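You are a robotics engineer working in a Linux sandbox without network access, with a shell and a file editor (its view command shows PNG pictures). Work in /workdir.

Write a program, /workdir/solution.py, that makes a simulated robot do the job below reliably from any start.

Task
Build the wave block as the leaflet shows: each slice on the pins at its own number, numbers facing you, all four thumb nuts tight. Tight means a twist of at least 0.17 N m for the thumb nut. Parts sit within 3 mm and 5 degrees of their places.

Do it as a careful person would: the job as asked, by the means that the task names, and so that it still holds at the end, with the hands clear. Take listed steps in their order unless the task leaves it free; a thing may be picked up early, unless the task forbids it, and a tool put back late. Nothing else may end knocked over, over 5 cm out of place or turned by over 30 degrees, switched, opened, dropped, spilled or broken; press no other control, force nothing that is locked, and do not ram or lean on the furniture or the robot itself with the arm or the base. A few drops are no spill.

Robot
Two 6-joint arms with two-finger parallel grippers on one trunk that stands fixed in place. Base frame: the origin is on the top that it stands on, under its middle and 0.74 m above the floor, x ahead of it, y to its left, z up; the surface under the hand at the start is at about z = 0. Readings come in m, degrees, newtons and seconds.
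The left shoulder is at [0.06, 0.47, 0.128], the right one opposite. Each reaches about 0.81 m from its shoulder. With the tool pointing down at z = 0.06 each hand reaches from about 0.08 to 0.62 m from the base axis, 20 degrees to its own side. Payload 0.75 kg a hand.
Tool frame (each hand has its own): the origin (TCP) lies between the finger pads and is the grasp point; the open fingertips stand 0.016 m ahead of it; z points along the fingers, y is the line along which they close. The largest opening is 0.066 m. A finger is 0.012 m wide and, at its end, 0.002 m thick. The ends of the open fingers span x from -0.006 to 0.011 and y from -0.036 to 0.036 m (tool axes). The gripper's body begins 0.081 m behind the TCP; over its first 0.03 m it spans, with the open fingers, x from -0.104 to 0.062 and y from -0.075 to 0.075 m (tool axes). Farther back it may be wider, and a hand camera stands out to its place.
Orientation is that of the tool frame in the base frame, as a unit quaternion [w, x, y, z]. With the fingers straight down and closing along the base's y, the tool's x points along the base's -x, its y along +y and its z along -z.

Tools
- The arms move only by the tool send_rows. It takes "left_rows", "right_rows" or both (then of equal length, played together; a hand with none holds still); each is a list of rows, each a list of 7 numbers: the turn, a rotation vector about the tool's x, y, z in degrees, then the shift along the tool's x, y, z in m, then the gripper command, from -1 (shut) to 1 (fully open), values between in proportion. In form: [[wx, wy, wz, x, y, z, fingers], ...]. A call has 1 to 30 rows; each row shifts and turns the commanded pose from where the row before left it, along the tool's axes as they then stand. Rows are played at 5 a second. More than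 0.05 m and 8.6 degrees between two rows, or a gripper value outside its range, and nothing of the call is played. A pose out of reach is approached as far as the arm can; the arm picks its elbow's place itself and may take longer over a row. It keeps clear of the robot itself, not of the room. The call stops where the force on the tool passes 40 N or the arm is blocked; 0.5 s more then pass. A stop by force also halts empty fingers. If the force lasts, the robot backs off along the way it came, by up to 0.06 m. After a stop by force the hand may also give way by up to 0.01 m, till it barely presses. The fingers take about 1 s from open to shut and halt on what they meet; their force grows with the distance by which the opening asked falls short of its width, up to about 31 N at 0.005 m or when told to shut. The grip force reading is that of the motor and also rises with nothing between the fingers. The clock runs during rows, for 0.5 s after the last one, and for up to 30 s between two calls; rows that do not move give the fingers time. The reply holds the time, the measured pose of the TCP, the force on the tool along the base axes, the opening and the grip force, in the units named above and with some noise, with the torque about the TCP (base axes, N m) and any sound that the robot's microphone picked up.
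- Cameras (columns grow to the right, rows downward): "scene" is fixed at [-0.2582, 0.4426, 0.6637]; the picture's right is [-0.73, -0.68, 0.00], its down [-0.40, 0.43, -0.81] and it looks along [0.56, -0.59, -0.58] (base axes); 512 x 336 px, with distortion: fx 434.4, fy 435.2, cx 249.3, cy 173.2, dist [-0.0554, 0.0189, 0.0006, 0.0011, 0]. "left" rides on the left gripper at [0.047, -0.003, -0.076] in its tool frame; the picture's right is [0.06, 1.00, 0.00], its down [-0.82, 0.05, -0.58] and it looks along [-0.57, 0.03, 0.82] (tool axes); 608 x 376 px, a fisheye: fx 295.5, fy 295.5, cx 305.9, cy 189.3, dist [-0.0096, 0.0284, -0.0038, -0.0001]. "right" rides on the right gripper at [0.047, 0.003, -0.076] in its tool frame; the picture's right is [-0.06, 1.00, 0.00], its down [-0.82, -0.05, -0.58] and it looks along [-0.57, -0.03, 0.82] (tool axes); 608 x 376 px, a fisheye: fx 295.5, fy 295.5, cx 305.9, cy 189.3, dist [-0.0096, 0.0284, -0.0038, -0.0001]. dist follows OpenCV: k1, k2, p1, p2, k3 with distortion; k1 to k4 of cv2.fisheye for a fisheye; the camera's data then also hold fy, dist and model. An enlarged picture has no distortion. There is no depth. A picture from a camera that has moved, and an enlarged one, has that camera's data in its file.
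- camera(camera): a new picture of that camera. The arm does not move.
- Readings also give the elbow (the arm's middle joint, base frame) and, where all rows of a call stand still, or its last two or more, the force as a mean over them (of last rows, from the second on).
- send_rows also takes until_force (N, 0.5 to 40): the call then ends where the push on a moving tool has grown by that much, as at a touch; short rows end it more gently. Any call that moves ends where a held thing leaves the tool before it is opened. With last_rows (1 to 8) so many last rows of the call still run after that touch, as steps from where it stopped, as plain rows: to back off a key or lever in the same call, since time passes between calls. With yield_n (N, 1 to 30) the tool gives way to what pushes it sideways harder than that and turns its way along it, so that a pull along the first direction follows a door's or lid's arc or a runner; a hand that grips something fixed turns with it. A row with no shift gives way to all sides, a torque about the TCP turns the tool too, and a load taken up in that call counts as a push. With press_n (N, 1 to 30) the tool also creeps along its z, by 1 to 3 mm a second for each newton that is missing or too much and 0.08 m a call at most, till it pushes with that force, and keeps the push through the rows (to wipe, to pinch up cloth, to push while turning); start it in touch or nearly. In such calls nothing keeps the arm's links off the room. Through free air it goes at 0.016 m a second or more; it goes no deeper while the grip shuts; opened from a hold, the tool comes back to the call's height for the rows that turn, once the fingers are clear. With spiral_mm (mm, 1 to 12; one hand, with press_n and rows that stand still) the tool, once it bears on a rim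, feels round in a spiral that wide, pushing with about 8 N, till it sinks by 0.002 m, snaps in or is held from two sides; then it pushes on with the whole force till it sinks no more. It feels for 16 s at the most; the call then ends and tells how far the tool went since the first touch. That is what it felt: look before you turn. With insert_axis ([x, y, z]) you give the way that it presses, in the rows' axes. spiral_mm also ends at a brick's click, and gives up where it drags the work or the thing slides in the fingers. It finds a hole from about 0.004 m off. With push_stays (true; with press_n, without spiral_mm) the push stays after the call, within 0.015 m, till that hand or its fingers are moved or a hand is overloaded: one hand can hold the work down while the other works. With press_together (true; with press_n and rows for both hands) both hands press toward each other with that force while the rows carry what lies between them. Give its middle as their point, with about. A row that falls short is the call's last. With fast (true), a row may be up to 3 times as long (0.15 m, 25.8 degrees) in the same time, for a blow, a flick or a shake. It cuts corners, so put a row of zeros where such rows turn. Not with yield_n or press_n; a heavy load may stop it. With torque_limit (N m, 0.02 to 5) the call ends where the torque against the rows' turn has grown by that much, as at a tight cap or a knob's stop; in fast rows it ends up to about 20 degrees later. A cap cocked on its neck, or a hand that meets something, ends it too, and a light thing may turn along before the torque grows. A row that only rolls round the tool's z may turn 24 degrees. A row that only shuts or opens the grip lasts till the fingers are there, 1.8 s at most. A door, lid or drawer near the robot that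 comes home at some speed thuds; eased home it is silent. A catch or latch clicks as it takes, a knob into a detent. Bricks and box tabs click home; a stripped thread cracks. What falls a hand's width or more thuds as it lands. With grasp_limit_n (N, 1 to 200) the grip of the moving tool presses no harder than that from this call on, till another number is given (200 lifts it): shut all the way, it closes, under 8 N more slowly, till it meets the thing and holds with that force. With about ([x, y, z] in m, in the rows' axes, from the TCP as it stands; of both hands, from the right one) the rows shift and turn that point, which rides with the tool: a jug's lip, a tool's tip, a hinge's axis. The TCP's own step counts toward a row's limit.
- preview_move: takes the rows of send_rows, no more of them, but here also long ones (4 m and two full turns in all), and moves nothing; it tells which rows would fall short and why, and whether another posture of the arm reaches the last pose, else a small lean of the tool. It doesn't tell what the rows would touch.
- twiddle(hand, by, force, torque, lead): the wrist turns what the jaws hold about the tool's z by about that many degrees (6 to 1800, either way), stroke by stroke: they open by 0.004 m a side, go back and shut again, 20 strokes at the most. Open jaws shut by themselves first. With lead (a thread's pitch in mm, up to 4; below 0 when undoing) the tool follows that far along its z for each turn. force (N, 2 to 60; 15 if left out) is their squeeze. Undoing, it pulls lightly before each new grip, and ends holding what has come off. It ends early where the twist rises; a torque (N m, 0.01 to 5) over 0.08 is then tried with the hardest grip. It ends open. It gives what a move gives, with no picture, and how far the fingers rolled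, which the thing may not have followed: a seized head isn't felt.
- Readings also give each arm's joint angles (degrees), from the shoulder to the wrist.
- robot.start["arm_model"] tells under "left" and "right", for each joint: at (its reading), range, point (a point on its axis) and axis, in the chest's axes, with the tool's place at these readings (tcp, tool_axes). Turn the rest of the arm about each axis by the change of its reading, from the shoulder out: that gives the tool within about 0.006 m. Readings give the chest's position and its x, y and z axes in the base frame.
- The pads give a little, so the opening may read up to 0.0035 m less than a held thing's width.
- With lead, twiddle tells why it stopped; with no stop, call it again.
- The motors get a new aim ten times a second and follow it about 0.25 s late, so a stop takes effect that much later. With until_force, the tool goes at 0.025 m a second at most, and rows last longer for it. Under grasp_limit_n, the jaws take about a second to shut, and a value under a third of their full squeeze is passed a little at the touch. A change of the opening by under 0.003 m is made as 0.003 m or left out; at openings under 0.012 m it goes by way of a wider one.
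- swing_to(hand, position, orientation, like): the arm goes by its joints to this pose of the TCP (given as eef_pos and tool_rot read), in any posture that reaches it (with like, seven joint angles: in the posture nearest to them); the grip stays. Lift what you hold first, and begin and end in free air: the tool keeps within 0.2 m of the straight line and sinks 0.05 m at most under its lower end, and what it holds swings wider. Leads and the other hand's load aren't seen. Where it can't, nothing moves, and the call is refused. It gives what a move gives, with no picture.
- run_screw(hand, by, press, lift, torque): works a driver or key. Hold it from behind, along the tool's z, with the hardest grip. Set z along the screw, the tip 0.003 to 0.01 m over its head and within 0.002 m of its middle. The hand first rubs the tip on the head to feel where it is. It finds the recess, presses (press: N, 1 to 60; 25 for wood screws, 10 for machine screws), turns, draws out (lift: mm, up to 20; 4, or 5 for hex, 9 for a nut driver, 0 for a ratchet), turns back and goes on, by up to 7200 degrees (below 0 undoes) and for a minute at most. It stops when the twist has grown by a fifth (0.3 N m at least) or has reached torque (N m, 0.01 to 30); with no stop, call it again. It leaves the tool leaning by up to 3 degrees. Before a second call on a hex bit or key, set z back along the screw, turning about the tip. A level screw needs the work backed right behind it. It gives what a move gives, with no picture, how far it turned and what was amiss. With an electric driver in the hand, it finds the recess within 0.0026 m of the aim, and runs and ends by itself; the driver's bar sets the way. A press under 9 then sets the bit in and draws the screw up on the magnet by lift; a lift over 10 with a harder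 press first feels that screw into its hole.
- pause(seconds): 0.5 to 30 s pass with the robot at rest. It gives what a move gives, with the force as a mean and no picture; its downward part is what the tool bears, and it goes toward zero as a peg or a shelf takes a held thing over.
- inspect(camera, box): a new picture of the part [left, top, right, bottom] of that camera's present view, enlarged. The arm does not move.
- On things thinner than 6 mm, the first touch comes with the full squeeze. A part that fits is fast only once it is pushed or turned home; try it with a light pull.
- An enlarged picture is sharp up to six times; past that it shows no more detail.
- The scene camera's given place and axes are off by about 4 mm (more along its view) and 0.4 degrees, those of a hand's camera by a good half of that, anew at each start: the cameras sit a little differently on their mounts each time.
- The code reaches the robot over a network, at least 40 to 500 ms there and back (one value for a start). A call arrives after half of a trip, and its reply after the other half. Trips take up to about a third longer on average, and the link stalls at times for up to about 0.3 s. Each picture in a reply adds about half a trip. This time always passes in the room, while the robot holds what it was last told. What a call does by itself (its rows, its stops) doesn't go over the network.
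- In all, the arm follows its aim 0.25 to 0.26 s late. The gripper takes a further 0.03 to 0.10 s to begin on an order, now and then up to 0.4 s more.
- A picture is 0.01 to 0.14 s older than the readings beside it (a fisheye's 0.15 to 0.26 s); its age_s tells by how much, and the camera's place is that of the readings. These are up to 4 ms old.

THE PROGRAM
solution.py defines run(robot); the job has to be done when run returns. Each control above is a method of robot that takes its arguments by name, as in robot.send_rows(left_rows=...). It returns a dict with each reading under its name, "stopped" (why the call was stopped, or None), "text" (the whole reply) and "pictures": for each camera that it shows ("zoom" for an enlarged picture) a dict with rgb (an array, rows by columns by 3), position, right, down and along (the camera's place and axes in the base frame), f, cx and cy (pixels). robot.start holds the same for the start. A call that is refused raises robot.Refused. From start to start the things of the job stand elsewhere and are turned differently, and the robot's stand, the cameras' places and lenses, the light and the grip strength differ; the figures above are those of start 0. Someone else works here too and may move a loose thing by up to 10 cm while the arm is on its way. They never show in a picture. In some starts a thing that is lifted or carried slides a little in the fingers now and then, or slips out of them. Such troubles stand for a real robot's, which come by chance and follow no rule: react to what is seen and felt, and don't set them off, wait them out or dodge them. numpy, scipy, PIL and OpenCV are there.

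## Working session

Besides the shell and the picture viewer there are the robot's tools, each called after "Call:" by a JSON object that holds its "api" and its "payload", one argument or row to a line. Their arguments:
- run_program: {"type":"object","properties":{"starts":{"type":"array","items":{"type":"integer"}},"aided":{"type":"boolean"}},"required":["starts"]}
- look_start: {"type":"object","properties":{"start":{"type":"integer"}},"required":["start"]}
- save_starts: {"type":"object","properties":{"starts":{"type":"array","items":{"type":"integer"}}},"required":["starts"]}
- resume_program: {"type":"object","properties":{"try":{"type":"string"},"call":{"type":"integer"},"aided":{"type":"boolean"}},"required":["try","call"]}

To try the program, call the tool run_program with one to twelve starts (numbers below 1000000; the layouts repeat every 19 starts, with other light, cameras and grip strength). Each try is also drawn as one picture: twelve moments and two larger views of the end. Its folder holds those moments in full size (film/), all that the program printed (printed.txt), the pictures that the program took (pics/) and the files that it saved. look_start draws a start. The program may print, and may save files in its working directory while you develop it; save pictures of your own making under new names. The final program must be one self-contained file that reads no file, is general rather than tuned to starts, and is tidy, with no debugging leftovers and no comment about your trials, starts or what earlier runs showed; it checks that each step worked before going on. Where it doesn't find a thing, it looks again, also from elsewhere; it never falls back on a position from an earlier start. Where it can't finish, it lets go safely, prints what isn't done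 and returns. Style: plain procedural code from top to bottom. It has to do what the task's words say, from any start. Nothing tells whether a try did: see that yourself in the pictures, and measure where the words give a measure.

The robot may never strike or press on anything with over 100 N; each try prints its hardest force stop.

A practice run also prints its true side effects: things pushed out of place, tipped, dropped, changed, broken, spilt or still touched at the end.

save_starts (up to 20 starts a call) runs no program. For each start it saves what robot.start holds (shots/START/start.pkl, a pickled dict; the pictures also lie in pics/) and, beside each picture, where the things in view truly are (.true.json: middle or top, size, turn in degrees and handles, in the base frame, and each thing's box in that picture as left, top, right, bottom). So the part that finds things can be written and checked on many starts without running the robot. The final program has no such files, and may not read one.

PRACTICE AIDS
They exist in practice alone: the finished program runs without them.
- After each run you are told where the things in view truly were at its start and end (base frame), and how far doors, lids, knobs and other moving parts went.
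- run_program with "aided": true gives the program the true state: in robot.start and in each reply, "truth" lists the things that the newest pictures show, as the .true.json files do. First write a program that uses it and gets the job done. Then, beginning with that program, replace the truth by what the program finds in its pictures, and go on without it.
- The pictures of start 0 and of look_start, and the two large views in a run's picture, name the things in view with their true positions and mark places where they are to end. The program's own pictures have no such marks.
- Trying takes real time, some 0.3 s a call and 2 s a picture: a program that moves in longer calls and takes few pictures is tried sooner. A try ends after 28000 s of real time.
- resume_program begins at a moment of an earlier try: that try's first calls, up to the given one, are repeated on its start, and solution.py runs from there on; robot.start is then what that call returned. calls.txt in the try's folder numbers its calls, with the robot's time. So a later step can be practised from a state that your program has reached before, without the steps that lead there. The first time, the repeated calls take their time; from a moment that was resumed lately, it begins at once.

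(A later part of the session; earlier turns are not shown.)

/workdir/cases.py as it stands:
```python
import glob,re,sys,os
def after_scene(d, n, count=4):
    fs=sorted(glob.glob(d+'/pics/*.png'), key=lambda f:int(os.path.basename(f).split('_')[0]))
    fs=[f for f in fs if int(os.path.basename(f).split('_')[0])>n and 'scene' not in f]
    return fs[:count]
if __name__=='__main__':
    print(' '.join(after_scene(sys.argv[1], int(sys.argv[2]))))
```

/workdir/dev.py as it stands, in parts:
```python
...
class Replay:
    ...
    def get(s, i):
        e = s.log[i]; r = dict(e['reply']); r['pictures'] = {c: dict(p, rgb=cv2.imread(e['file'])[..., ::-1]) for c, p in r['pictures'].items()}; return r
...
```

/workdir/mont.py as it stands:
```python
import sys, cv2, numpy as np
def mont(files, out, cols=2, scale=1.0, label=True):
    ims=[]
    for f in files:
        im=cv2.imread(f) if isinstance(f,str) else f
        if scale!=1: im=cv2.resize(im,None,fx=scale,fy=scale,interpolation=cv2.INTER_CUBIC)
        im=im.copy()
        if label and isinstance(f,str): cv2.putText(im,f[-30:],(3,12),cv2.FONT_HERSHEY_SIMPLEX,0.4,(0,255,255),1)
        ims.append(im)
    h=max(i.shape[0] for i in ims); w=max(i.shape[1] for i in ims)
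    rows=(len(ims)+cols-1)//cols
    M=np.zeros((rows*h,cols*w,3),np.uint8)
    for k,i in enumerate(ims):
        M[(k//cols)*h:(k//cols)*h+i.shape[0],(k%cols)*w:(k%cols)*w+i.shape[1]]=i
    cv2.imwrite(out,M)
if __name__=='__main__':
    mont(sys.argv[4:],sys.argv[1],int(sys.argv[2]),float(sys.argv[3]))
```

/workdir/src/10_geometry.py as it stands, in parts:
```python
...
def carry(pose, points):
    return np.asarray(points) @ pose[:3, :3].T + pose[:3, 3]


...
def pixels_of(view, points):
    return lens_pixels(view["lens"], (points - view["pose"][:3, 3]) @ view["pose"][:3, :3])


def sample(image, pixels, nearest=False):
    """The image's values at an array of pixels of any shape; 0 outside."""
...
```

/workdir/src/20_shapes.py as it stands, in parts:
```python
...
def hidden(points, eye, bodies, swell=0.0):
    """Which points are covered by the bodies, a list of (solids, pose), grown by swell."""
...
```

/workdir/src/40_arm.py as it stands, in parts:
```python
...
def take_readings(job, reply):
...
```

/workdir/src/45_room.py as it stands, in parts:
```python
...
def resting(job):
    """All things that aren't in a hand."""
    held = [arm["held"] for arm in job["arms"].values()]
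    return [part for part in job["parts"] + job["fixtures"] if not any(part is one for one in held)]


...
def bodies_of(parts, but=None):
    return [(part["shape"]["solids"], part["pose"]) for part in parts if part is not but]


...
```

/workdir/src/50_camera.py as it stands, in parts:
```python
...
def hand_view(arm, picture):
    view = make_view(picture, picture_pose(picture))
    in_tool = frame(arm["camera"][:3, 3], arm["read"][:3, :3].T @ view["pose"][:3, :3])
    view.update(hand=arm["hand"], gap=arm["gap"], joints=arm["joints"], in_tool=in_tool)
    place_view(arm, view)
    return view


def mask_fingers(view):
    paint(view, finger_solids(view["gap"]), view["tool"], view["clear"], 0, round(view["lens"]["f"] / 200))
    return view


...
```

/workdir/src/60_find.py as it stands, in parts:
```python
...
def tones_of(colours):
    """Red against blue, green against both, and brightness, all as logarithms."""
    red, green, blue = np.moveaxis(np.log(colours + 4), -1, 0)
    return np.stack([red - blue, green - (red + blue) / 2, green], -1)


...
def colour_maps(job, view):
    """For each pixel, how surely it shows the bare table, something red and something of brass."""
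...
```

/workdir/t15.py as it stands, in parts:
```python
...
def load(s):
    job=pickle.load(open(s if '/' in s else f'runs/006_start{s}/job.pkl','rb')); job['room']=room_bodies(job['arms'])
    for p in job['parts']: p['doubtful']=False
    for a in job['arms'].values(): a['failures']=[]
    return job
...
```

```bash
cd /workdir; for s in 243 250; do grep -n -E "INJECT|FAILED|NOT PICKED|plan a nut|checkpoint nut|search_again.*nut" runs/055_start$s/notes.txt | cut -c1-170; ls runs/055_start$s/pics | grep scene | grep png | tr '\n' ' '; echo; done
```

```text
325:[360] INJECT slip ['spacer' '0'] left 4 17 [457.08 -88.9   48.87] [-57.9  177.75  48.87]
326:[362] FAILED a spacer [(0.0, [0.444, -0.058, 0.069])]
369:[403] INJECT slip ['spacer' '1'] right 3 20 [ 469.64 -274.06   44.28] [127.22 190.93  44.28]
370:[405] FAILED a spacer [(0.0, [0.467, -0.233, 0.065])]
463:[497] plan a nut [0.11 0.07] cost 5.28 table [0.14 0.02] [('left', 12, 0, 24)]
470:[506] INJECT slip ['nut' '0'] left 3 4 [141.25  19.72  19.81] [-165.46 -138.45   19.81]
471:[508] FAILED a nut [(0.0, [0.147, 0.02, 0.039])]
476:[520] search_again [0.14 0.02] False 4 [('a nut', 0, [0.141, 0.021], 0.79)]
482:[520] plan a nut [0.14 0.02] cost 0.56 seat [0.25 0.  ] [('left', 0, 0, 24)]
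545:[582] checkpoint nut0
546:[582] plan a nut [ 0.21 -0.37] cost 2.08 seat [ 0.31 -0.3 ] [('right', 0, 0, 24)]
554:[592] INJECT slip ['nut' '1'] right 12 15 [ 309.05 -295.87  104.01] [149.56  30.41 104.01]
555:[594] FAILED a nut [(0.0, [0.309, -0.296, 0.125])]
570:[623] search_again [0.26 0.37] True 4 [('a nut', 1, [0.449, 0.362], 0.62)]
576:[639] search_again [0.26 0.43] False 4 [('a nut', 1, [0.354, 0.307], 0.76)]
578:[639] plan a nut [0.21 0.14] cost 4.61 table [ 0.16 -0.02] [('left', 0, 0, 24)]
588:[652] plan a nut [ 0.16 -0.02] cost 1.27 seat [ 0.31 -0.3 ] [('right', 0, 0, 24)]
735:[798] checkpoint nut1
736:[798] plan a nut [0.35 0.31] cost inf
737:[798] plan a nut [ 0.14 -0.27] cost 0.42 seat [0.31 0.  ] [('right', 0, 0, 24)]
745:[806] INJECT slip ['nut' '2'] right 11 16 [263.1  -50.83 119.7 ] [-95.32 -16.36 119.7 ]
746:[808] FAILED a nut [(0.0, [0.263, -0.051, 0.141])]
788:[917] search_again [ 0.1  -0.28] True 4 [('a nut', 0, [0.347, -0.262], 0.67)]
802:[950] search_again [0.1  0.26] True 4 [('a nut', 1, [0.364, 0.313], 0.65)]
850:[1053] search_again [ 0.1  -0.28] True 4 [('a nut', 0, [0.347, -0.263], 0.67), ('a nut', 0, [0.382, -0.236], 0.63)]
882:[1130] search_again [0.1  0.26] True 4 [('a nut', 1, [0.352, 0.327], 0.61)]
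000_scene.png 406_scene.png 451_scene.png 558_scene.png 647_scene.png 867_scene.png 
364:[400] INJECT slip ['spacer' '0'] right 2 18 [464.44 -63.17  28.57] [-85.84 195.22  28.57]
365:[402] FAILED a spacer [(0.0, [0.457, -0.093, 0.054])]
411:[445] INJECT slip ['spacer' '1'] right 6 23 [ 418.76 -219.3    44.47] [ 70.81 151.38  44.47]
412:[447] FAILED a spacer [(0.0, [0.42, -0.249, 0.068])]
518:[550] plan a nut [0.05 0.15] cost 0.49 seat [0.24 0.  ] [('left', 0, 0, 24)]
525:[559] INJECT slip ['nut' '0'] left 12 35 [318.32 342.78 133.68] [-490.05   44.34  133.68]
526:[561] FAILED a nut [(0.0, [0.317, 0.344, 0.155])]
530:[572] search_again [0.32 0.34] False 4 [('a nut', 0, [0.316, 0.343], 0.78)]
537:[572] plan a nut [0.11 0.  ] cost 6.36 table [0.14 0.02] [('right', 25, 0, 24)]
548:[587] plan a nut [0.14 0.02] cost 0.49 seat [0.24 0.  ] [('right', 0, 0, 24)]
586:[632] FAILED a nut [(0.0189, [0.244, 0.002, 0.08])]
590:[638] plan a nut [0.14 0.02] cost 0.49 seat [0.24 0.  ] [('right', 0, 0, 24)]
670:[723] checkpoint nut0
671:[723] plan a nut [ 0.33 -0.37] cost 1.41 seat [ 0.3 -0.3] [('right', 0, 0, 24)]
681:[733] INJECT slip ['nut' '1'] right 2 28 [ 332.96 -364.16   32.92] [216.67  67.29  32.92]
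682:[735] FAILED a nut [(0.0, [0.334, -0.363, 0.056])]
686:[746] search_again [ 0.33 -0.36] False 4 [('a nut', 2, [0.322, -0.399], 0.71)]
693:[746] plan a nut [ 0.32 -0.4 ] cost 2.38 tip [ 0.13 -0.02] [('right', 45, 0, 24)]
703:[760] plan a nut [ 0.15 -0.36] cost 7.10 table [0.16 0.02] [('right', 12, 0, 24)]
713:[774] plan a nut [0.15 0.02] cost 1.39 seat [ 0.3 -0.3] [('right', 0, 0, 24)]
850:[908] checkpoint nut1
851:[908] plan a nut [0.32 0.34] cost inf
852:[908] plan a nut [ 0.12 -0.01] cost 8.43 table [ 0.38 -0.01] [('right', 25, 0, 24)]
864:[920] INJECT slip ['nut' '2'] right 6 22 [178.88  -6.09  58.57] [-139.56  -90.98   58.57]
865:[922] FAILED a nut [(0.0, [0.177, -0.004, 0.071])]
870:[935] search_again [ 0.18 -0.  ] False 4 [('a nut', 1, [0.155, -0.001], 0.8)]
877:[935] plan a nut [0.32 0.34] cost inf
878:[935] plan a nut [ 0.16 -0.  ] cost 3.93 tip [0.12 0.02] [('left', -45, 0, 24)]
889:[951] plan a nut [0.32 0.34] cost inf
890:[951] plan a nut [0.12 0.02] cost 6.49 table [0.14 0.02] [('right', 25, 0, 24)]
899:[961] FAILED a nut [(0.0, [0.144, 0.019, 0.034])]
904:[975] search_again [0.14 0.02] False 4 [('a nut', 0, [0.13, 0.018], 0.76)]
911:[975] plan a nut [0.32 0.34] cost inf
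912:[975] plan a nut [0.13 0.02] cost 4.88 table [ 0.14 -0.02] [('right', 12, 0, 24)]
922:[988] plan a nut [0.32 0.34] cost inf
923:[988] plan a nut [ 0.14 -0.02] cost 0.54 seat [0.3 0. ] [('right', 0, 0, 24)]
950:[1017] FAILED a nut [(0.0213, [0.301, -0.004, 0.078])]
980:[1075] search_again [0.28 0.08] True 4 [('a nut', 1, [0.493, 0.04], 0.67)]
983:[1084] search_again [0.49 0.04] False 4 [('a nut', 1, [0.491, 0.042], 0.77)]
985:[1084] plan a nut [0.32 0.34] cost inf
986:[1084] plan a nut [0.49 0.04] cost 8.22 table [0.13 0.08] [('left', 25, 0, 16)]
996:[1099] plan a nut [0.32 0.34] cost inf
997:[1099] plan a nut [0.13 0.08] cost 2.72 tip [0.12 0.02] [('left', 45, 0, 24)]
1006:[1112] plan a nut [0.32 0.34] cost inf
1007:[1112] plan a nut [0.12 0.02] cost 6.67 table [0.14 0.02] [('left', 25, 0, 24)]
1017:[1126] plan a nut [0.32 0.34] cost inf
1018:[1126] plan a nut [0.14 0.02] cost 0.49 seat [0.3 0. ] [('right', 0, 0, 24)]
1099:[1209] checkpoint nut2
1100:[1209] plan a nut [0.32 0.34] cost inf
1101:[1209] plan a nut [0.32 0.34] cost inf
1103:[1218] search_again [0.32 0.34] False 4 [('a nut', 0, [0.316, 0.343], 0.76)]
1105:[1218] plan a nut [0.32 0.34] cost inf
1106:[1218] plan a nut [0.32 0.34] cost inf
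000_scene.png 1021_scene.png 1080_scene.png 447_scene.png 493_scene.png 611_scene.png 790_scene.png 981_scene.png 
```

```bash
cd /workdir; python3 mont.py v/c2.png 4 0.8 $(python3 cases.py runs/055_start243 647) $(python3 cases.py runs/055_start243 678)  $(python3 cases.py runs/055_start243 867) $(python3 cases.py runs/055_start250 611)
```

```text
(no output)
```

View /workdir/v/c2.png

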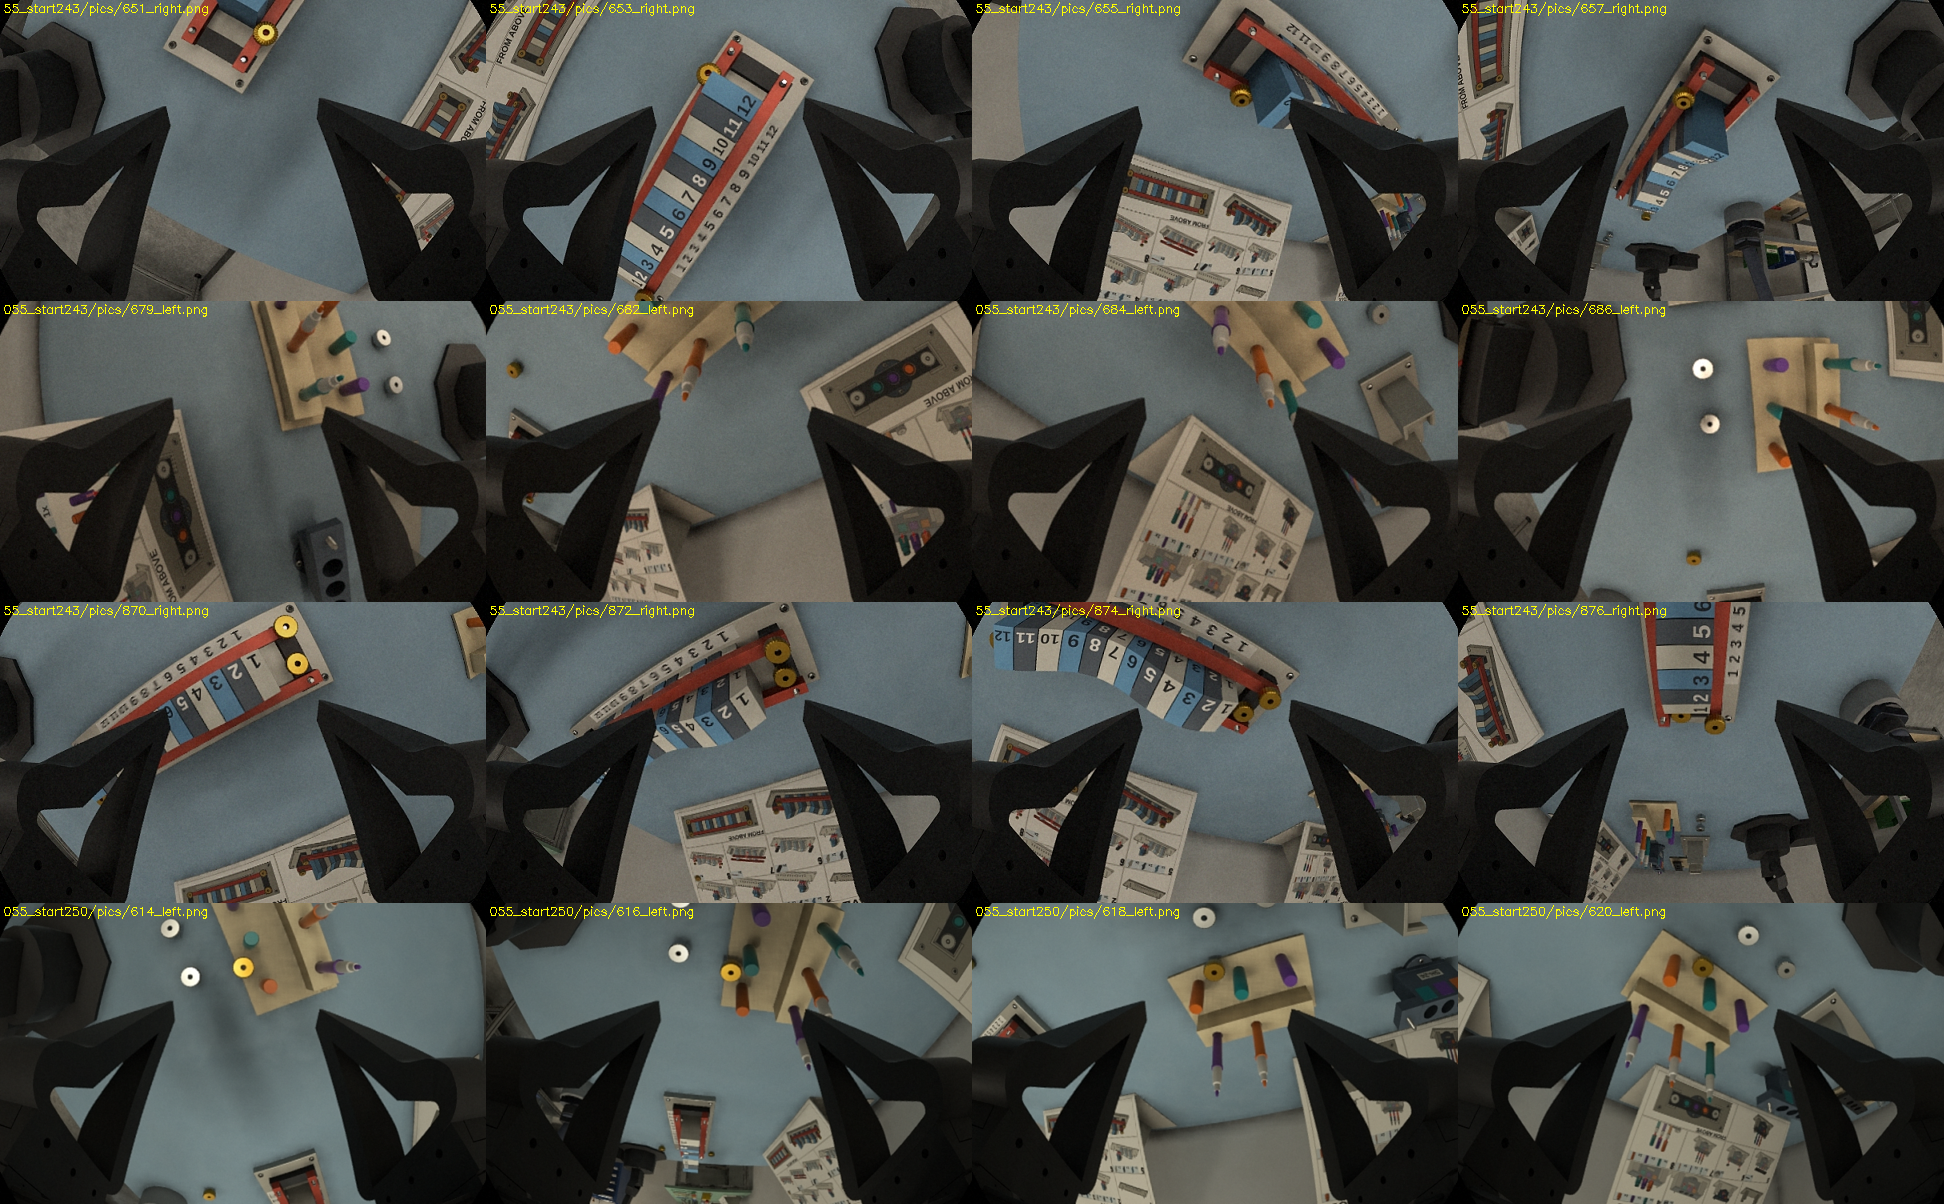

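```bash
cd /workdir; for s in 241 247 240 242; do echo == $s; grep -n -B4 -E "stopped:.*(40 N|passed|force on the tool pass|blocked)" runs/055_start$s/notes.txt | cut -c1-190 | head -24; done; sed -n 150,251p src/45_room.py
```

```text
== 241
940-[1096] checkpoint again
941-[1104] search_again [0.26 0.43] False 4 [('a spacer', 2, [0.262, 0.521], 0.66)]
942-[1104] checkpoint again
943-[1104] plan a spacer [0.26 0.52] cost 6.88 table [0.22 0.09] [('left', 12, 0, 15)]
944:[1105] stopped: stopped in row 13 (left hand): the force on the tool passed its limit at 52 N (the readings are from after the stop); the commanded pose is now the me
945-[1105] NOT PICKED a spacer False
946-[1105] plan a spacer [0.26 0.52] cost 7.07 table [0.22 0.09] [('left', 0, 0, 15)]
947:[1106] stopped: stopped in row 3 (left hand): the force on the tool passed its limit at 47 N (the readings are from after the stop); the commanded pose is now the mea
== 247
493-[582] search_again [0.52 0.42] False 4 []
494-[582] search_again [0.52 0.42] True 4 []
495-[582] checkpoint again
496-[582] missing {'spacer': 1} [[0.65 0.42]]
497:[587] stopped: stopped in row 17 (left hand): the force on the tool passed its limit at 48 N (the readings are from after the stop); the commanded pose is now the me
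== 240
387-[421]    settle 0 [0.33 0.69 8.25] 0.50
388-[421] NOT PICKED a spacer False
389-[421] plan a spacer [0.27 0.52] cost 12.07 table [0.14 0.02] [('left', 0, 0, 22)]
390-[423]   refit a spacer [-0.05 -0.28 -0.27] -1.94 0.51 54 56
391:[424] stopped: stopped in row 2 (left hand): the force on the tool passed its limit at 40 N (the readings are from after the stop); the commanded pose is now the mea
--
396-[429]   refit a spacer [-0.03  1.68  0.17] -0.43 0.44 56 55
397-[429]    settle 0 [10.4  -0.24  8.22] 2.56
398-[429] NOT PICKED a spacer False
399-[429] plan a spacer [0.27 0.52] cost 13.50 table [0.14 0.  ] [('left', -12, 0, 22)]
400:[430] stopped: stopped in row 5 (left hand): the force on the tool passed its limit at 60 N (the readings are from after the stop); the commanded pose is now the mea
--
407-[435] NOT PICKED a spacer False
408-[435] plan a spacer [0.27 0.52] cost 15.07 table [0.14 0.02] [('left', 0, 0, 22)]
409-[436] big miss left [ 0.51 -1.85  0.5   0.54  2.69 -3.6 ] [ 34.9   3.1 -12. ]
410-[437]   refit a spacer [-0.7  -0.04 -0.29] -2.01 0.51 54 55
411:[438] stopped: stopped in row 2 (left hand): the force on the tool passed its limit at 40 N (the readings are from after the stop); the commanded pose is now the mea
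412-[438] NOT PICKED a spacer False
413-[438] plan a spacer [0.27 0.52] cost 15.77 table [0.14 0.02] [('left', 12, 0, 22)]
414-[440]   refit a spacer [-1.46  0.01 -0.01] 1.73 0.47 65 67
415-[441]    settle 0 [10.86 -0.3   8.85] 2.78
416:[442] stopped: stopped in row 3 (left hand): the force on the tool passed its limit at 40 N (the readings are from after the stop); the commanded pose is now the mea
417-[442] NOT PICKED a spacer False
418-[442] plan a spacer [0.27 0.52] cost 15.86 table [0.14 0.02] [('left', 25, 0, 22)]
== 242
405-[469] plan a spacer [0.57 0.46] cost 2.20 tip [0.12 0.03] [('left', 37, 0, 15)]
406-[471] big miss left [-0.56  3.63  0.92  0.88  0.03 -4.34] [-16.3   1.8  34.3]
407-[471] NOT PICKED a spacer False
408-[471] plan a spacer [0.57 0.46] cost 2.23 tip [0.12 0.03] [('left', -37, 0, 15)]
409:[472] stopped: stopped in row 9 (left hand): the force on the tool passed its limit at 62 N (the readings are from after the stop); the commanded pose is now the mea
410-[472] NOT PICKED a spacer False
411-[472] plan a spacer [0.57 0.46] cost 2.68 tip [0.12 0.03] [('left', -53, 0, 15)]
412:[473] stopped: stopped in row 4 (left hand): the force on the tool passed its limit at 46 N (the readings are from after the stop); the commanded pose is now the mea
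413-[473] NOT PICKED a spacer False
414-[473] plan a spacer [0.57 0.46] cost 5.20 tip [0.12 0.03] [('left', 37, 0, 15)]
415:[474] stopped: stopped in row 9 (left hand): the force on the tool passed its limit at 44 N (the readings are from after the stop); the commanded pose is now the mea
416-[474] NOT PICKED a spacer False
417-[474] plan a spacer [0.57 0.46] cost 5.23 tip [0.12 0.03] [('left', -37, 0, 15)]
418:[475] stopped: stopped in row 8 (left hand): the arm was blocked (hand on something outside); the commanded pose is now the measured one
419-[475] NOT PICKED a spacer False
420-[475] plan a spacer [0.57 0.46] cost 5.68 tip [0.12 0.03] [('left', -53, 0, 15)]
421:[476] stopped: stopped in row 4 (left hand): the force on the tool passed its limit at 55 N (the readings are from after the stop); the commanded pose is now the mea
422-[476] NOT PICKED a spacer False
423-[476] plan a spacer [0.57 0.46] cost 6.15 table [0.12 0.03] [('left', 12, 0, 15)]
424-[478]   refit a spacer [ 1.36 -0.42 -0.06] 0.00 0.50 48 50
425:[479] stopped: stopped in row 2 (left hand): the force on the tool passed its limit at 46 N (the readings are from after the stop); the commanded pose is now the mea
--
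433-[490] plan a spacer [0.57 0.53] cost 2.25 tip [0.12 0.03] [('left', 37, 0, 15)]
434-[491] big miss left [-0.48  2.93  1.21  0.67 -1.02 -3.63] [-11.7   1.   28.5]
        room, low = clearances(job, [raised(pose, -depth) for depth in depths], skin, bodies)
        heights.append(pose[2, 3] - depths[np.cumprod((room[1:] > TRAVEL_ROOM + 0.003) & (low[1:] > floor)).sum()])
    steps = np.arange(len(poses))
    heights = np.max(heights - 0.025 * np.maximum(np.abs(steps - steps[:, None]) - 1, 0), axis=1)
    sunk = [joints_for(arm, raised(pose, min(height - pose[2, 3], 0)), -2.0) for pose, height in zip(poses, heights)]
    if any(joints is None for joints in sunk) or path_room(job, arm, sunk, skin, bodies)[0].min() < TRAVEL_ROOM - 0.003:
        return up, across, down
    legs = []
    for leg, top in ((up, sunk[0]), (down, sunk[-1])):
        lower = [joints for joints in leg[1:] if tool_at(arm, joints)[2, 3] < tool_at(arm, top)[2, 3] - 0.004]
        legs.append(leg[:1] + lower + [top])
    if all(is_clear_leg(job, arm, leg, skin, bodies) for leg in legs):
        return legs[0], sunk, legs[1]
    return up, across, down


def find_route(job, arm, goal):
    """A clear way to the goal in three legs of joint angles: up, across and down; or None."""
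    skin, bodies = load_skin(job, arm), obstacles_for(job, arm)
    ends, home = [arm["pose"], goal], joints_for(arm, home_of(arm))
    safe = TRAVEL_HEIGHT if np.linalg.norm((goal - arm["pose"])[:2, 3]) > 0.06 else TRAVEL_ROOM
    choices = [(safe, [0.0], [], TRAVEL_ROOM)]
    for need in (TRAVEL_ROOM, TRAVEL_ROOM / 2):
        choices += [(safe, BACKS, [], need), (safe, BACKS, [home], need), (TRAVEL_ROOM, BACKS, [], need)]
    for floor, backs, detour, need in choices:
        lowest = [max(end[2, 3], end[2, 3] + floor + 0.001 - carry(end, skin)[:, 2].min()) for end in ends]
        for height in np.arange(min(lowest), 0.37, 0.02):
            up, down = (way_out(job, arm, end, height, backs, need, skin, bodies) for end in ends)
            if up is None or down is None:
                continue
            across = [up[-1]]
            for joints in detour + [down[-1]]:
                across += joint_line(arm, across[-1], joints)
            room, low = path_room(job, arm, across, skin, bodies)
            if room.min() >= need and low.min() >= floor:
                if arm["held"] and arm["held"]["kind"] in ("nut", "spacer"):
                    up, across, down = sunk_route(job, arm, up, across, down, skin, bodies)
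                return up[1:], across[1:], down[-2::-1]
    return None


def back_off(job, arm):
    """Take a hand that has no way straight up to the roomiest place nearby; returns whether it has moved."""
    skin, bodies = load_skin(job, arm), obstacles_for(job, arm)
    if way_out(job, arm, arm["pose"], max(arm["pose"][2, 3], 0.2), BACKS, TRAVEL_ROOM / 2, skin, bodies):
        return False
    ends = [frame((x, y, z)) @ arm["pose"] for z in (0.07, 0.02) for x in (0, -0.06, 0.06) for y in (0, -0.06, 0.06)]
    for index in np.argsort(-clearances(job, ends, skin, bodies)[0], kind="stable"):
        path = straight_line(arm, ends[index], 6)
        if path and is_clear_leg(job, arm, [arm["joints"]] + path, skin, bodies):
            note('backing off', arm['hand'], (ends[index] - arm['pose'])[:3, 3])
            return not play(job, {arm["hand"]: path}, still=1)
    return False


def travel(job, hand, goal, careful=False):
    """Take the hand to a pose over whatever is in the way; returns why it didn't get there, or None."""
    arm = job["arms"][hand]
    route = find_route(job, arm, goal)
    if route is None and back_off(job, arm):
        route = find_route(job, arm, goal)
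    if route is None:
        note('no route', hand, arm['pose'][:3,3], goal[:3,3])
        return "no clear way"
    up, across, down = route
    path = up + up[-1:] + across
    if careful and down:
        # Near the end of its reach the hand comes down aslant at first; it settles where its way turns upright.
        steps = np.diff([tool_at(arm, joints)[:2, 3] for joints in path[-1:] + down], axis=0)
        aslant = int(np.argmin(np.linalg.norm(steps, axis=1) > 0.003))
        if aslant:
            note('aslant', hand, aslant, len(down))
            path, down = path + path[-1:] + down[:aslant], down[aslant:]
        stop = play(job, {hand: path}, still=1)
        if stop or not settle(job, {hand: tool_at(arm, path[-1])}, 0.002, 1.0) and is_astray(arm, path[-1]):
            return stop or "fell short"
        path = down
    elif down:
        path += across[-1:] + down
    stop = play(job, {hand: path}, still=CALM_ROWS)
    if not stop and is_astray(arm, path[-1]) and apart(arm["pose"], goal)[0] < 0.03:
        stop = glide(job, {hand: goal}, still=CALM_ROWS)
    return stop or ("fell short" if is_astray(arm, path[-1]) else None)


def is_astray(arm, joints):
    shift, angle = apart(arm["pose"], tool_at(arm, joints))
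    return shift > 0.02 or angle > 6


def rise(job, hand, by):
    """Lift the hand straight up; returns why it stopped, or None."""
    arm = job["arms"][hand]
    path = way_up(arm, arm["pose"], arm["pose"][2, 3] + by)
    return play(job, {hand: path[1:]}, still=CALM_ROWS) if path else "out of reach"


def make_way_for(job, hand):
    """Send the other hand home, out of this one's way."""
    for arm in job["arms"].values():
        if arm["hand"] != hand and apart(arm["pose"], home_of(arm))[0] > 0.05:
            travel(job, arm["hand"], home_of(arm))
```

```bash
cd /workdir; ls shots | tr '\n' ' '; python3 - <<'E'
import json,glob,collections,numpy as np
d=collections.defaultdict(list)
for f in glob.glob('shots/*/pics/*scene*.true.json'):
    t=json.load(open(f))
    things=t if isinstance(t,list) else t.get('things',t)
    for x in things:
        p=x.get('middle') or x.get('top')
        n=''.join(c for c in x['name'] if not c.isdigit())
        if p: d[n].append(p)
for n,v in sorted(d.items()):
    v=np.array(v); print(n,len(v),v.min(0).round(2),v.max(0).round(2))
E
```

```text
0 1 10 11 12 13 14 15 16 17 18 2 3 4 5 6 7 8 9 
```

```bash
cd /workdir; cat dev.py | head -60; cat searches.py | head -40; sed -n 1,60p src/45_room.py
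```

```text
# exec this: loads src + replay robot
import sys, glob, pickle, json, time, build
from mont import mont
for _f in sorted(glob.glob('/workdir/src/*.py')): exec(compile(open(_f).read(), _f, 'exec'))
if 'run' not in globals(): run = None
ECHO = True
exec(open('/workdir/devlog.py').read())
np.set_printoptions(precision=2, suppress=True, linewidth=200)
class End(BaseException): pass
class Replay:
    class Refused(Exception): pass
    def __init__(s, d, upto=None):
        L = pickle.load(open(d + '/log.pkl', 'rb')); s.log = L['log'][:upto]; s.start = L['start']; s.i = 0; s.d = d
        files = sorted(glob.glob(d + '/pics/*.png'), key=lambda f: int(f.split('/')[-1].split('_')[0]))
        for c, p in s.start['pictures'].items():
            g = [f for f in files if f.endswith('_%s.png' % c)]
            if g: p['rgb'] = cv2.imread(g[0])[..., ::-1]
        files = [f for f in files if '/000_' not in f]; n = sum(len(e['reply']['pictures']) for e in L['log'] if 'reply' in e); files = files[len(files) - n:]; k = 0
        for e in L['log']:
            if 'reply' in e and e['reply']['pictures']: e['file'] = files[k]; k += 1
    def get(s, i):
        e = s.log[i]; r = dict(e['reply']); r['pictures'] = {c: dict(p, rgb=cv2.imread(e['file'])[..., ::-1]) for c, p in r['pictures'].items()}; return r
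    def __getattr__(s, name):
        def f(**k):
            if s.i >= len(s.log): raise End('end of log')
            e = s.log[s.i]
            if e['call'] != name: raise End('diverged at %d: %s vs logged %s' % (s.i, name, e['call']))
            s.i += 1; _LOG.append(0)
            if 'refused' in e: raise s.Refused(e['refused'])
            return s.get(s.i - 1)
        return f
def bgr(v): return np.ascontiguousarray(v['image'].clip(0, 255).astype(np.uint8)[..., ::-1])
def draw(v, items, scale=1, blockers=(), mask=False):
    im = bgr(v)
    if mask: im[v['clear'] == 0, 2] = np.minimum(im[v['clear'] == 0, 2].astype(int) + 50, 255)
    im = cv2.resize(im, None, fx=scale, fy=scale, interpolation=cv2.INTER_CUBIC)
    for shape, pose in items:
        for u in visible_edges(v, shape, pose, blockers)[1]: cv2.circle(im, tuple(int(round(a * 16)) for a in (u + 0.5) * scale - 0.5), 12, (0, 255, 0), -1, cv2.LINE_AA, 4)
    return im
def truth_of(s):
    """true slice poses by number, spacers, bars for layout s"""
    out={}
    for f in glob.glob(f'/workdir/shots/{s%19}/pics/*.true.json'):
        for t in json.load(open(f))['things']: out[(t['name'],*t['centre'])]=t
    return list(out.values())
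def true_slices(s):
    T=[t for t in json.load(open(glob.glob(f'/workdir/shots/{s%19}/pics/*scene*.true.json')[0]))['things'] if t['name']=='contour slice']
    return {i+1:upright(*t['centre'][:2],0,t['yaw']) for i,t in enumerate(T)} if len(T)==12 else None

def state_at(d, pkl, upto):
    """job from a checkpoint with the readings of call `upto` (1-based) and that call's view"""
    R=Replay(d); job=pickle.load(open(pkl,'rb')); job['robot']=R; job['views']=[]
    for i in range(upto-1,-1,-1):
        if 't' in R.log[i].get('reply',{}) and 'left_eef_pos' in R.log[i]['reply']: take_readings(job,R.log[i]['reply']); break
    e=R.log[upto-1]; h=e['args'].get('camera')
    return job,(mask_fingers(hand_view(job['arms'][h],list(R.get(upto-1)['pictures'].values())[0])) if h else None)
import glob,sys,re
for d in sorted(glob.glob('runs/%s_*'%sys.argv[1])):
    L=[l.split() for l in open(d+'/calls.txt')]
    s=''.join('c' if l[3]=='camera' else 'm' for l in L)
    T=[float(l[1]) for l in L]
    out=[]
    i=0; cams=[k for k,c in enumerate(s) if c=='c']
    run=[]
    for a,b in zip(cams,cams[1:]):
        if b-a in (2,3) and T[b]-T[a]>2.4: run.append(b)
        else:
            if len(run)>=3 and run[0]>70: out.append((run[0],len(run),int(T[run[0]])))
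            run=[]
    print(d[-3:],len(L),out)


# ---------------------------------------------------------------- keeping clear of things

def skin_of(solids, spacing):
    """Points about spacing apart on the solids' surfaces, their corners and edges included."""
    corners, edges, faces = [solid["corners"] for solid in solids], [], []
    for body in corners:
        for a, b, c in body[ConvexHull(body).simplices]:
            count = int(2 * np.linalg.norm([b - a, c - a, c - b], axis=1).max() / spacing) + 1
            u, v = np.array([(u, v) for u in range(count + 1) for v in range(count + 1 - u)]).T
            points = a + (u[:, None] * (b - a) + v[:, None] * (c - a)) / count
            edges.append(points[(u == 0) | (v == 0) | (u + v == count)])
            faces.append(points)
    points = np.vstack(corners + edges + faces)
    return np.vstack(corners + [points[np.unique(np.round(points / spacing), axis=0, return_index=True)[1]]])


def hand_skin(job, gap):
    fingers = job["finger skin"] + [0, gap / 2, 0]
    return np.vstack([fingers, fingers * [1, -1, 1], job["palm skin"]])


def load_skin(job, arm):
    """The hand with what it holds, in the tool's frame."""
    skin = hand_skin(job, arm["gap"] if arm["held"] else max(arm["gap"], (arm["grip"] + 1) * FULL_GAP / 2))
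    return np.vstack([skin, carry(arm["hold"], arm["held"]["shape"]["skin"])]) if arm["held"] else skin


def room_bodies(arms):
    """The wall behind the table with the trunk, and the room that the robot keeps round its arms' bases."""
    posts = [((0, 0), TRUNK_PROFILE)]
    posts += [(arm["shoulder"][:2], profile) for arm in arms.values() for profile in BASE_PROFILES]
    solids = [solid_of(np.vstack([circle(x, y, z, radius, 16) for radius, z in profile])) for (x, y), profile in posts]
    return [([box(WORK_AREA[1], 1.5, -1, 1, 0, 1), solids[0]], np.eye(4)), (solids[1:], np.eye(4))]


def arm_bodies(arm):
    """An arm's hand and forearm."""
    links = arm_points(arm, arm["joints"] + arm["offsets"])[:2]
    forearm = solid_of(np.vstack([point + box(*[-0.03, 0.03] * 3)["corners"] for point in links]))
    return [([box(*limits) for limits in HAND_BOXES] + finger_solids(arm["gap"]), arm["pose"]), ([forearm], np.eye(4))]


def resting(job):
    """All things that aren't in a hand."""
    held = [arm["held"] for arm in job["arms"].values()]
    return [part for part in job["parts"] + job["fixtures"] if not any(part is one for one in held)]


def loose_parts(job, kind=None):
    return [part for part in resting(job) if part["kind"] in ([kind] if kind else KIT) and part["place"] is None]


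def placed_parts(job, kind):
    return [part for part in job["parts"] if part["kind"] == kind and part["place"] is not None]


def bodies_of(parts, but=None):
    return [(part["shape"]["solids"], part["pose"]) for part in parts if part is not but]
```

```bash
cd /workdir; python3 - <<'E'
import json,glob,collections,numpy as np
d=collections.defaultdict(list)
for f in glob.glob('shots/*/pics/*.true.json'):
    for x in json.load(open(f))['things']:
        d[x['name']].append(x['centre'])
for n,v in sorted(d.items()):
    v=np.array(v); print(n,len(v),v.min(0).round(2),v.max(0).round(2))
E
for d in runs/05[1235]_*; do n=$(ls $d | grep -c job_again); echo -n "$(basename $d):$n "; done
```

```text
clamp bar 114 [ 0.14 -0.26  0.01] [0.51 0.08 0.01]
contour slice 684 [ 0.16 -0.56  0.03] [0.62 0.29 0.05]
spacer block 114 [ 0.35 -0.34  0.01] [0.49 0.02 0.01]
051_start249:9 052_start249:11 053_start228:0 053_start229:1 053_start230:0 053_start231:0 053_start232:0 053_start233:0 053_start234:0 053_start235:0 053_start236:0 053_start237:0 053_start238:0 053_start239:1 055_start240:31 055_start241:24 055_start242:7 055_start243:47 055_start244:7 055_start245:7 055_start246:7 055_start247:30 055_start248:7 055_start249:24 055_start250:15 055_start251:6 
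```

```bash
cd /workdir; cat > t80.py <<'E'
exec(open('dev.py').read())
_R={}
def case(s, n, batch='055'):
    d='runs/%s_start%d'%(batch,s)
    if d not in _R: _R[d]=Replay(d)
    R=_R[d]; job=pickle.load(open(d+'/job_again_%d.pkl'%n,'rb')); job['robot']=R; job['views']=[]
    cams=[]
    for i in range(n-1,max(n-16,-1),-1):
        e=R.log[i]
        if e['call']=='camera':
            if e['args']['camera']=='scene': break
            cams.append(i)
        if len(cams)==4: break
    views=[]
    for i in cams[::-1]:
        for k in range(i,-1,-1):
            if 'left_eef_pos' in R.log[k].get('reply',{}): take_readings(job,R.log[k]['reply']); break
        h=R.log[i]['args']['camera']
        views.append(mask_fingers(hand_view(job['arms'][h],list(R.get(i)['pictures'].values())[0])))
    return job,views
import re
def finds(batch):
    for d in sorted(glob.glob('runs/%s_*'%batch)):
        for l in open(d+'/notes.txt'):
            m=re.match(r'\[(\d+)\] search_again \[(.*?)\] (True|False) \d+ (\[\(.*)',l)
            if m: yield int(d[-3:]),int(m[1]),np.array(m[2].split(),float),eval(m[4])
if __name__=='__main__':
    for s,n,pt,fs in finds('055'):
        job,views=case(s,n)
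        for name,lie,xy,sup in fs:
            part=min(job['parts'],key=lambda p:np.linalg.norm(p['pose'][:2,3]-xy))
            if part['kind']=='slice': continue
            c=np.vstack([x['corners'] for x in part['shape']['solids']]); pts=carry(part['pose'],c.mean(0)+0.7*(part['shape']['skin']-c.mean(0)))
            out=[]
            for v in views:
                px=pixels_of(v,pts); ok=(sample(v['clear'],px,True)>0)&~hidden(pts,v['pose'][:3,3],bodies_of(resting(job),part))
                if ok.sum()>5:
                    t=tones_of(sample(v['image'],px)[ok])-job['arms'][v['hand']]['table tone']
                    out.append(np.median(t,0).round(2).tolist()+[round(float((sample(colour_maps(job,v)[...,2],px)[ok]>127).mean()),2)] if name=='a nut' else [round(float(x),2) for x in np.percentile(t[:,2],[50,90])])
            print(s,n,name,lie,xy,sup,np.array(out).round(2).tolist())
E
python3 t80.py 2>&1 | cut -c1-220
```

```text
240 410 a spacer 0 [0.263, 0.517] 0.63 [[0.05, 0.1], [-0.07, 0.0], [-0.12, -0.05]]
240 486 a spacer 0 [0.474, -0.262] 0.88 [[-0.75, -0.71], [-0.69, -0.66], [-0.95, -0.88], [-0.76, -0.71]]
240 552 a spacer 2 [0.335, -0.124] 0.68 [[-0.48, -0.44], [-0.49, -0.38], [-0.21, -0.11]]
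240 711 a spacer 0 [0.339, 0.062] 0.88 [[-0.83, -0.78], [-0.95, -0.9], [-0.96, -0.92]]
240 735 a bar 0 [0.396, -0.005] 0.91 [[-0.84, -0.7], [-0.61, -0.45]]
240 795 a spacer 0 [0.348, 0.063] 0.9 [[-0.8, -0.77], [-0.86, -0.82], [-0.94, -0.88], [-0.97, -0.91]]
240 812 a spacer 0 [0.353, 0.059] 0.69 [[-0.8, -0.75], [-0.87, -0.84], [-0.92, -0.87]]
241 436 a spacer 0 [0.352, 0.328] 0.61 [[-0.54, 0.16]]
241 445 a spacer 0 [0.307, 0.545] 0.62 [[-0.05, 0.04], [-0.14, -0.09]]
241 1087 a spacer 0 [0.143, 0.015] 0.94 [[-0.64, -0.46], [-0.79, -0.75], [-0.78, -0.72], [-0.82, -0.78]]
241 1104 a spacer 2 [0.262, 0.521] 0.66 [[0.03, 0.09], [0.0, 0.02], [-0.04, 0.04], [-0.21, -0.14]]
242 376 a spacer 0 [0.457, -0.065] 0.92 [[-1.02, -0.92], [-0.99, -0.95], [-1.0, -0.96], [-1.0, -0.92]]
242 469 a spacer 2 [0.569, 0.457] 0.64 [[-0.48, -0.44], [-0.41, 0.17], [-0.02, 0.09]]
242 490 a spacer 2 [0.567, 0.528] 0.74 [[-0.52, 0.04], [-0.5, -0.05], [-0.43, 0.05], [-0.54, -0.08]]
243 374 a spacer 0 [0.459, -0.083] 0.94 [[-0.94, -0.89], [-0.95, -0.88], [-0.75, -0.71], [-1.37, -1.08]]
243 416 a spacer 0 [0.47, -0.272] 0.93 [[-0.66, -0.62], [-0.83, -0.76], [-0.78, -0.74], [-0.93, -0.87]]
243 520 a nut 0 [0.141, 0.021] 0.79 [[1.06, 0.31, 0.62, 1.0], [1.48, 0.35, -0.01, 1.0], [1.51, 0.37, 0.07, 1.0], [1.58, 0.37, -0.08, 1.0]]
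243 623 a nut 1 [0.449, 0.362] 0.62 [[1.47, 0.02, -0.45, 0.21], [1.29, 0.02, -0.46, 0.36]]
243 639 a nut 1 [0.354, 0.307] 0.76 [[1.67, 0.06, -0.54, 0.61], [1.62, 0.06, -0.8, 0.63]]
243 917 a nut 0 [0.347, -0.262] 0.67 [[1.6, 0.35, -0.5, 0.84]]
243 950 a nut 1 [0.364, 0.313] 0.65 [[1.91, 0.13, -0.44, 0.85], [1.68, 0.07, -0.62, 0.56]]
243 1053 a nut 0 [0.347, -0.263] 0.67 [[1.6, 0.36, -0.46, 0.84]]
243 1053 a nut 0 [0.382, -0.236] 0.63 [[1.31, 0.25, -0.63, 0.98]]
243 1130 a nut 1 [0.352, 0.327] 0.61 [[1.71, 0.08, -0.47, 0.76], [1.78, 0.1, -0.71, 0.72]]
244 447 a spacer 2 [0.391, -0.041] 0.9 [[-0.73, -0.69], [-0.85, -0.76], [-0.96, -0.88], [-0.8, -0.76]]
244 458 a spacer 0 [0.475, -0.327] 0.92 [[-0.65, -0.6], [-0.72, -0.69], [-0.66, -0.64], [-1.01, -0.96]]
244 521 a spacer 2 [0.252, 0.102] 0.94 [[-0.62, -0.54], [-0.58, -0.52], [-0.82, -0.74], [-0.86, -0.81]]
244 705 a nut 0 [0.114, 0.058] 0.81 [[0.84, 0.23, 0.56, 0.89], [1.5, 0.36, -0.2, 1.0], [1.49, 0.35, -0.06, 1.0], [1.49, 0.34, -0.2, 1.0]]
244 813 a nut 1 [0.391, -0.416] 0.73 [[1.42, 0.35, -0.17, 1.0], [1.39, 0.33, -0.39, 0.95], [1.26, 0.3, -0.58, 1.0]]
244 999 a nut 0 [0.263, 0.087] 0.7 [[1.46, 0.34, 0.15, 1.0], [1.5, 0.36, -0.04, 1.0], [1.53, 0.35, -0.28, 1.0]]
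244 1102 a nut 0 [0.084, -0.301] 0.79 [[1.5, 0.35, 0.05, 0.99], [1.26, 0.34, 0.49, 1.0], [1.52, 0.35, -0.32, 1.0], [1.12, 0.32, 0.56, 1.0]]
245 376 a spacer 0 [0.386, -0.027] 0.79 [[-0.72, -0.68], [-0.94, -0.91], [-1.04, -0.99], [-0.83, -0.78]]
245 422 a spacer 2 [0.432, -0.285] 0.87 [[-0.74, -0.71], [-0.7, -0.67], [-0.97, -0.91], [-0.8, -0.7]]
245 575 a nut 2 [0.206, 0.075] 0.72 [[1.04, 0.27, 0.41, 1.0], [1.44, 0.33, 0.19, 1.0], [1.48, 0.35, 0.07, 1.0], [1.51, 0.35, -0.1, 1.0]]
245 729 a nut 1 [0.217, -0.306] 0.71 [[1.34, 0.32, 0.02, 1.0], [1.44, 0.36, -0.17, 1.0], [1.52, 0.35, -0.65, 1.0], [1.44, 0.34, -0.35, 1.0]]
245 925 a nut 0 [0.236, 0.124] 0.7 [[1.15, 0.29, 0.58, 1.0], [1.47, 0.35, 0.43, 1.0], [1.47, 0.35, 0.34, 1.0], [1.56, 0.36, -0.16, 1.0]]
245 1015 a nut 1 [0.104, -0.289] 0.73 [[1.35, 0.34, -0.03, 1.0], [1.36, 0.34, -0.11, 0.99], [1.41, 0.33, -0.43, 0.97], [1.4, 0.33, -0.23, 1.0]]
246 427 a spacer 2 [0.377, -0.25] 0.89 [[-0.65, -0.63], [-0.85, -0.8], [-0.8, -0.76], [-0.84, -0.81]]
246 604 a nut 0 [0.14, 0.02] 0.85 [[1.17, 0.29, 0.62, 1.0], [1.48, 0.35, -0.07, 1.0], [1.48, 0.35, 0.18, 1.0], [1.49, 0.35, 0.01, 1.0]]
246 678 a nut 0 [0.132, -0.263] 0.79 [[1.33, 0.33, 0.54, 0.99], [1.46, 0.34, 0.14, 1.0], [1.51, 0.36, -0.4, 1.0]]
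246 701 a nut 0 [0.362, -0.191] 0.83 [[1.5, 0.36, 0.11, 1.0], [1.5, 0.35, -0.42, 1.0], [1.52, 0.36, -0.4, 1.0]]
246 855 a nut 0 [0.251, 0.084] 0.78 [[0.93, 0.25, 0.62, 1.0], [1.5, 0.35, -0.02, 1.0], [1.46, 0.35, 0.35, 1.0], [1.54, 0.35, -0.18, 1.0]]
246 949 a nut 0 [0.197, 0.009] 0.75 [[1.57, 0.37, -0.12, 1.0], [1.47, 0.35, 0.33, 1.0], [1.49, 0.35, -0.05, 1.0], [1.46, 0.35, 0.35, 1.0]]
247 407 a spacer 0 [0.157, 0.098] 0.83 [[-1.01, -0.83], [-0.67, -0.59], [-0.76, -0.72], [-0.41, -0.35]]
247 564 a spacer 2 [0.366, 0.372] 0.65 [[-0.53, -0.33], [-0.5, -0.09], [-0.12, 0.13]]
247 572 a spacer 0 [0.522, 0.418] 0.61 [[0.41, 0.42], [0.12, 0.22]]
247 694 a spacer 2 [0.366, 0.378] 0.64 [[-0.46, -0.18], [-0.58, -0.14], [-0.07, 0.14]]
248 394 a spacer 0 [0.472, 0.018] 0.94 [[-0.79, -0.75], [-1.0, -0.97], [-0.85, -0.82], [-0.94, -0.9]]
248 435 a spacer 2 [0.339, -0.161] 0.74 [[-0.61, -0.54], [-0.43, -0.36], [-0.55, -0.45]]
248 468 a spacer 0 [0.362, -0.28] 0.87 [[-0.84, -0.78], [-0.97, -0.92]]
248 669 a nut 0 [0.148, -0.023] 0.78 [[1.51, 0.37, 0.04, 1.0], [0.99, 0.28, 0.56, 1.0], [1.46, 0.35, 0.28, 1.0], [1.57, 0.36, -0.32, 1.0]]
248 824 a nut 0 [0.196, 0.086] 0.79 [[1.47, 0.37, 0.3, 1.0], [1.51, 0.38, 0.26, 1.0], [1.5, 0.36, 0.16, 1.0], [1.43, 0.34, 0.15, 1.0]]
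248 922 a nut 0 [0.163, 0.016] 0.83 [[1.04, 0.28, 0.55, 0.99], [1.47, 0.35, 0.11, 1.0], [1.51, 0.37, 0.11, 1.0], [1.49, 0.36, 0.16, 1.0]]
248 934 a nut 0 [0.136, -0.033] 0.86 [[1.2, 0.3, 0.4, 1.0], [1.47, 0.34, -0.05, 1.0], [1.48, 0.36, 0.11, 1.0], [1.45, 0.36, 0.34, 1.0]]
249 614 a spacer 0 [0.343, -0.03] 0.79 [[-0.89, -0.78], [-0.85, -0.82], [-0.92, -0.82]]
249 690 a bar 0 [0.423, 0.009] 0.95 [[-0.49, -0.42], [-0.68, -0.58], [-0.92, -0.86], [-0.77, -0.54]]
250 413 a spacer 0 [0.466, -0.063] 0.8 [[-1.0, -0.94], [-0.79, -0.75], [-0.89, -0.86], [-1.38, -1.06]]
250 458 a spacer 0 [0.469, -0.217] 0.8 [[-0.84, -0.81], [-0.78, -0.74], [-0.94, -0.91], [-1.04, -0.98]]
250 572 a nut 0 [0.316, 0.343] 0.78 [[1.29, 0.32, 0.54, 1.0], [1.51, 0.37, 0.27, 1.0], [1.57, 0.37, -0.31, 1.0], [1.6, 0.4, -0.46, 1.0]]
250 746 a nut 2 [0.322, -0.399] 0.71 [[1.34, 0.33, 0.31, 1.0], [1.36, 0.34, 0.41, 1.0], [1.54, 0.37, -0.24, 1.0], [1.3, 0.33, 0.39, 1.0]]
250 935 a nut 1 [0.155, -0.001] 0.8 [[1.47, 0.36, -0.55, 1.0], [1.29, 0.33, -0.28, 0.99], [1.59, 0.42, -0.67, 1.0], [1.31, 0.3, -0.22, 1.0]]
250 975 a nut 0 [0.13, 0.018] 0.76 [[0.85, 0.28, 0.75, 0.99], [1.55, 0.37, -0.38, 1.0], [1.52, 0.38, 0.08, 1.0], [1.53, 0.37, 0.01, 1.0]]
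250 1075 a nut 1 [0.493, 0.04] 0.67 [[1.4, 0.37, -0.57, 1.0], [1.18, 0.31, -0.33, 1.0]]
250 1084 a nut 1 [0.491, 0.042] 0.77 [[1.59, 0.42, -0.71, 1.0], [1.41, 0.37, -0.31, 1.0], [1.46, 0.4, -0.69, 1.0], [1.45, 0.4, -0.76, 1.0]]
250 1218 a nut 0 [0.316, 0.343] 0.76 [[1.22, 0.33, 0.58, 1.0], [1.62, 0.39, -0.41, 1.0], [1.59, 0.39, -0.35, 1.0], [1.51, 0.37, 0.3, 1.0]]
251 380 a spacer 0 [0.388, -0.071] 0.91 [[-0.8, -0.76], [-0.68, -0.64], [-0.87, -0.83], [-0.79, -0.74]]
251 453 a spacer 0 [0.394, -0.074] 0.89 [[-0.5, -0.48], [-0.5, -0.48], [-0.67, -0.61], [-0.88, -0.81]]
251 684 a nut 2 [0.255, -0.453] 0.89 [[1.3, 0.33, 0.22, 1.0], [1.43, 0.32, 0.05, 1.0]]
251 852 a nut 1 [0.462, 0.042] 0.75 [[1.31, 0.36, -0.78, 0.93], [1.41, 0.38, -0.67, 1.0], [1.4, 0.36, -0.55, 1.0]]
251 918 a nut 0 [0.13, 0.077] 0.77 [[1.51, 0.35, 0.01, 1.0], [1.53, 0.36, -0.35, 1.0], [1.44, 0.35, 0.41, 1.0], [1.53, 0.36, -0.07, 0.99]]
251 1027 a nut 0 [0.139, 0.053] 0.8 [[1.44, 0.35, 0.4, 1.0], [1.34, 0.33, 0.49, 1.0], [1.56, 0.37, -0.44, 1.0], [1.47, 0.34, -0.02, 1.0]]
```

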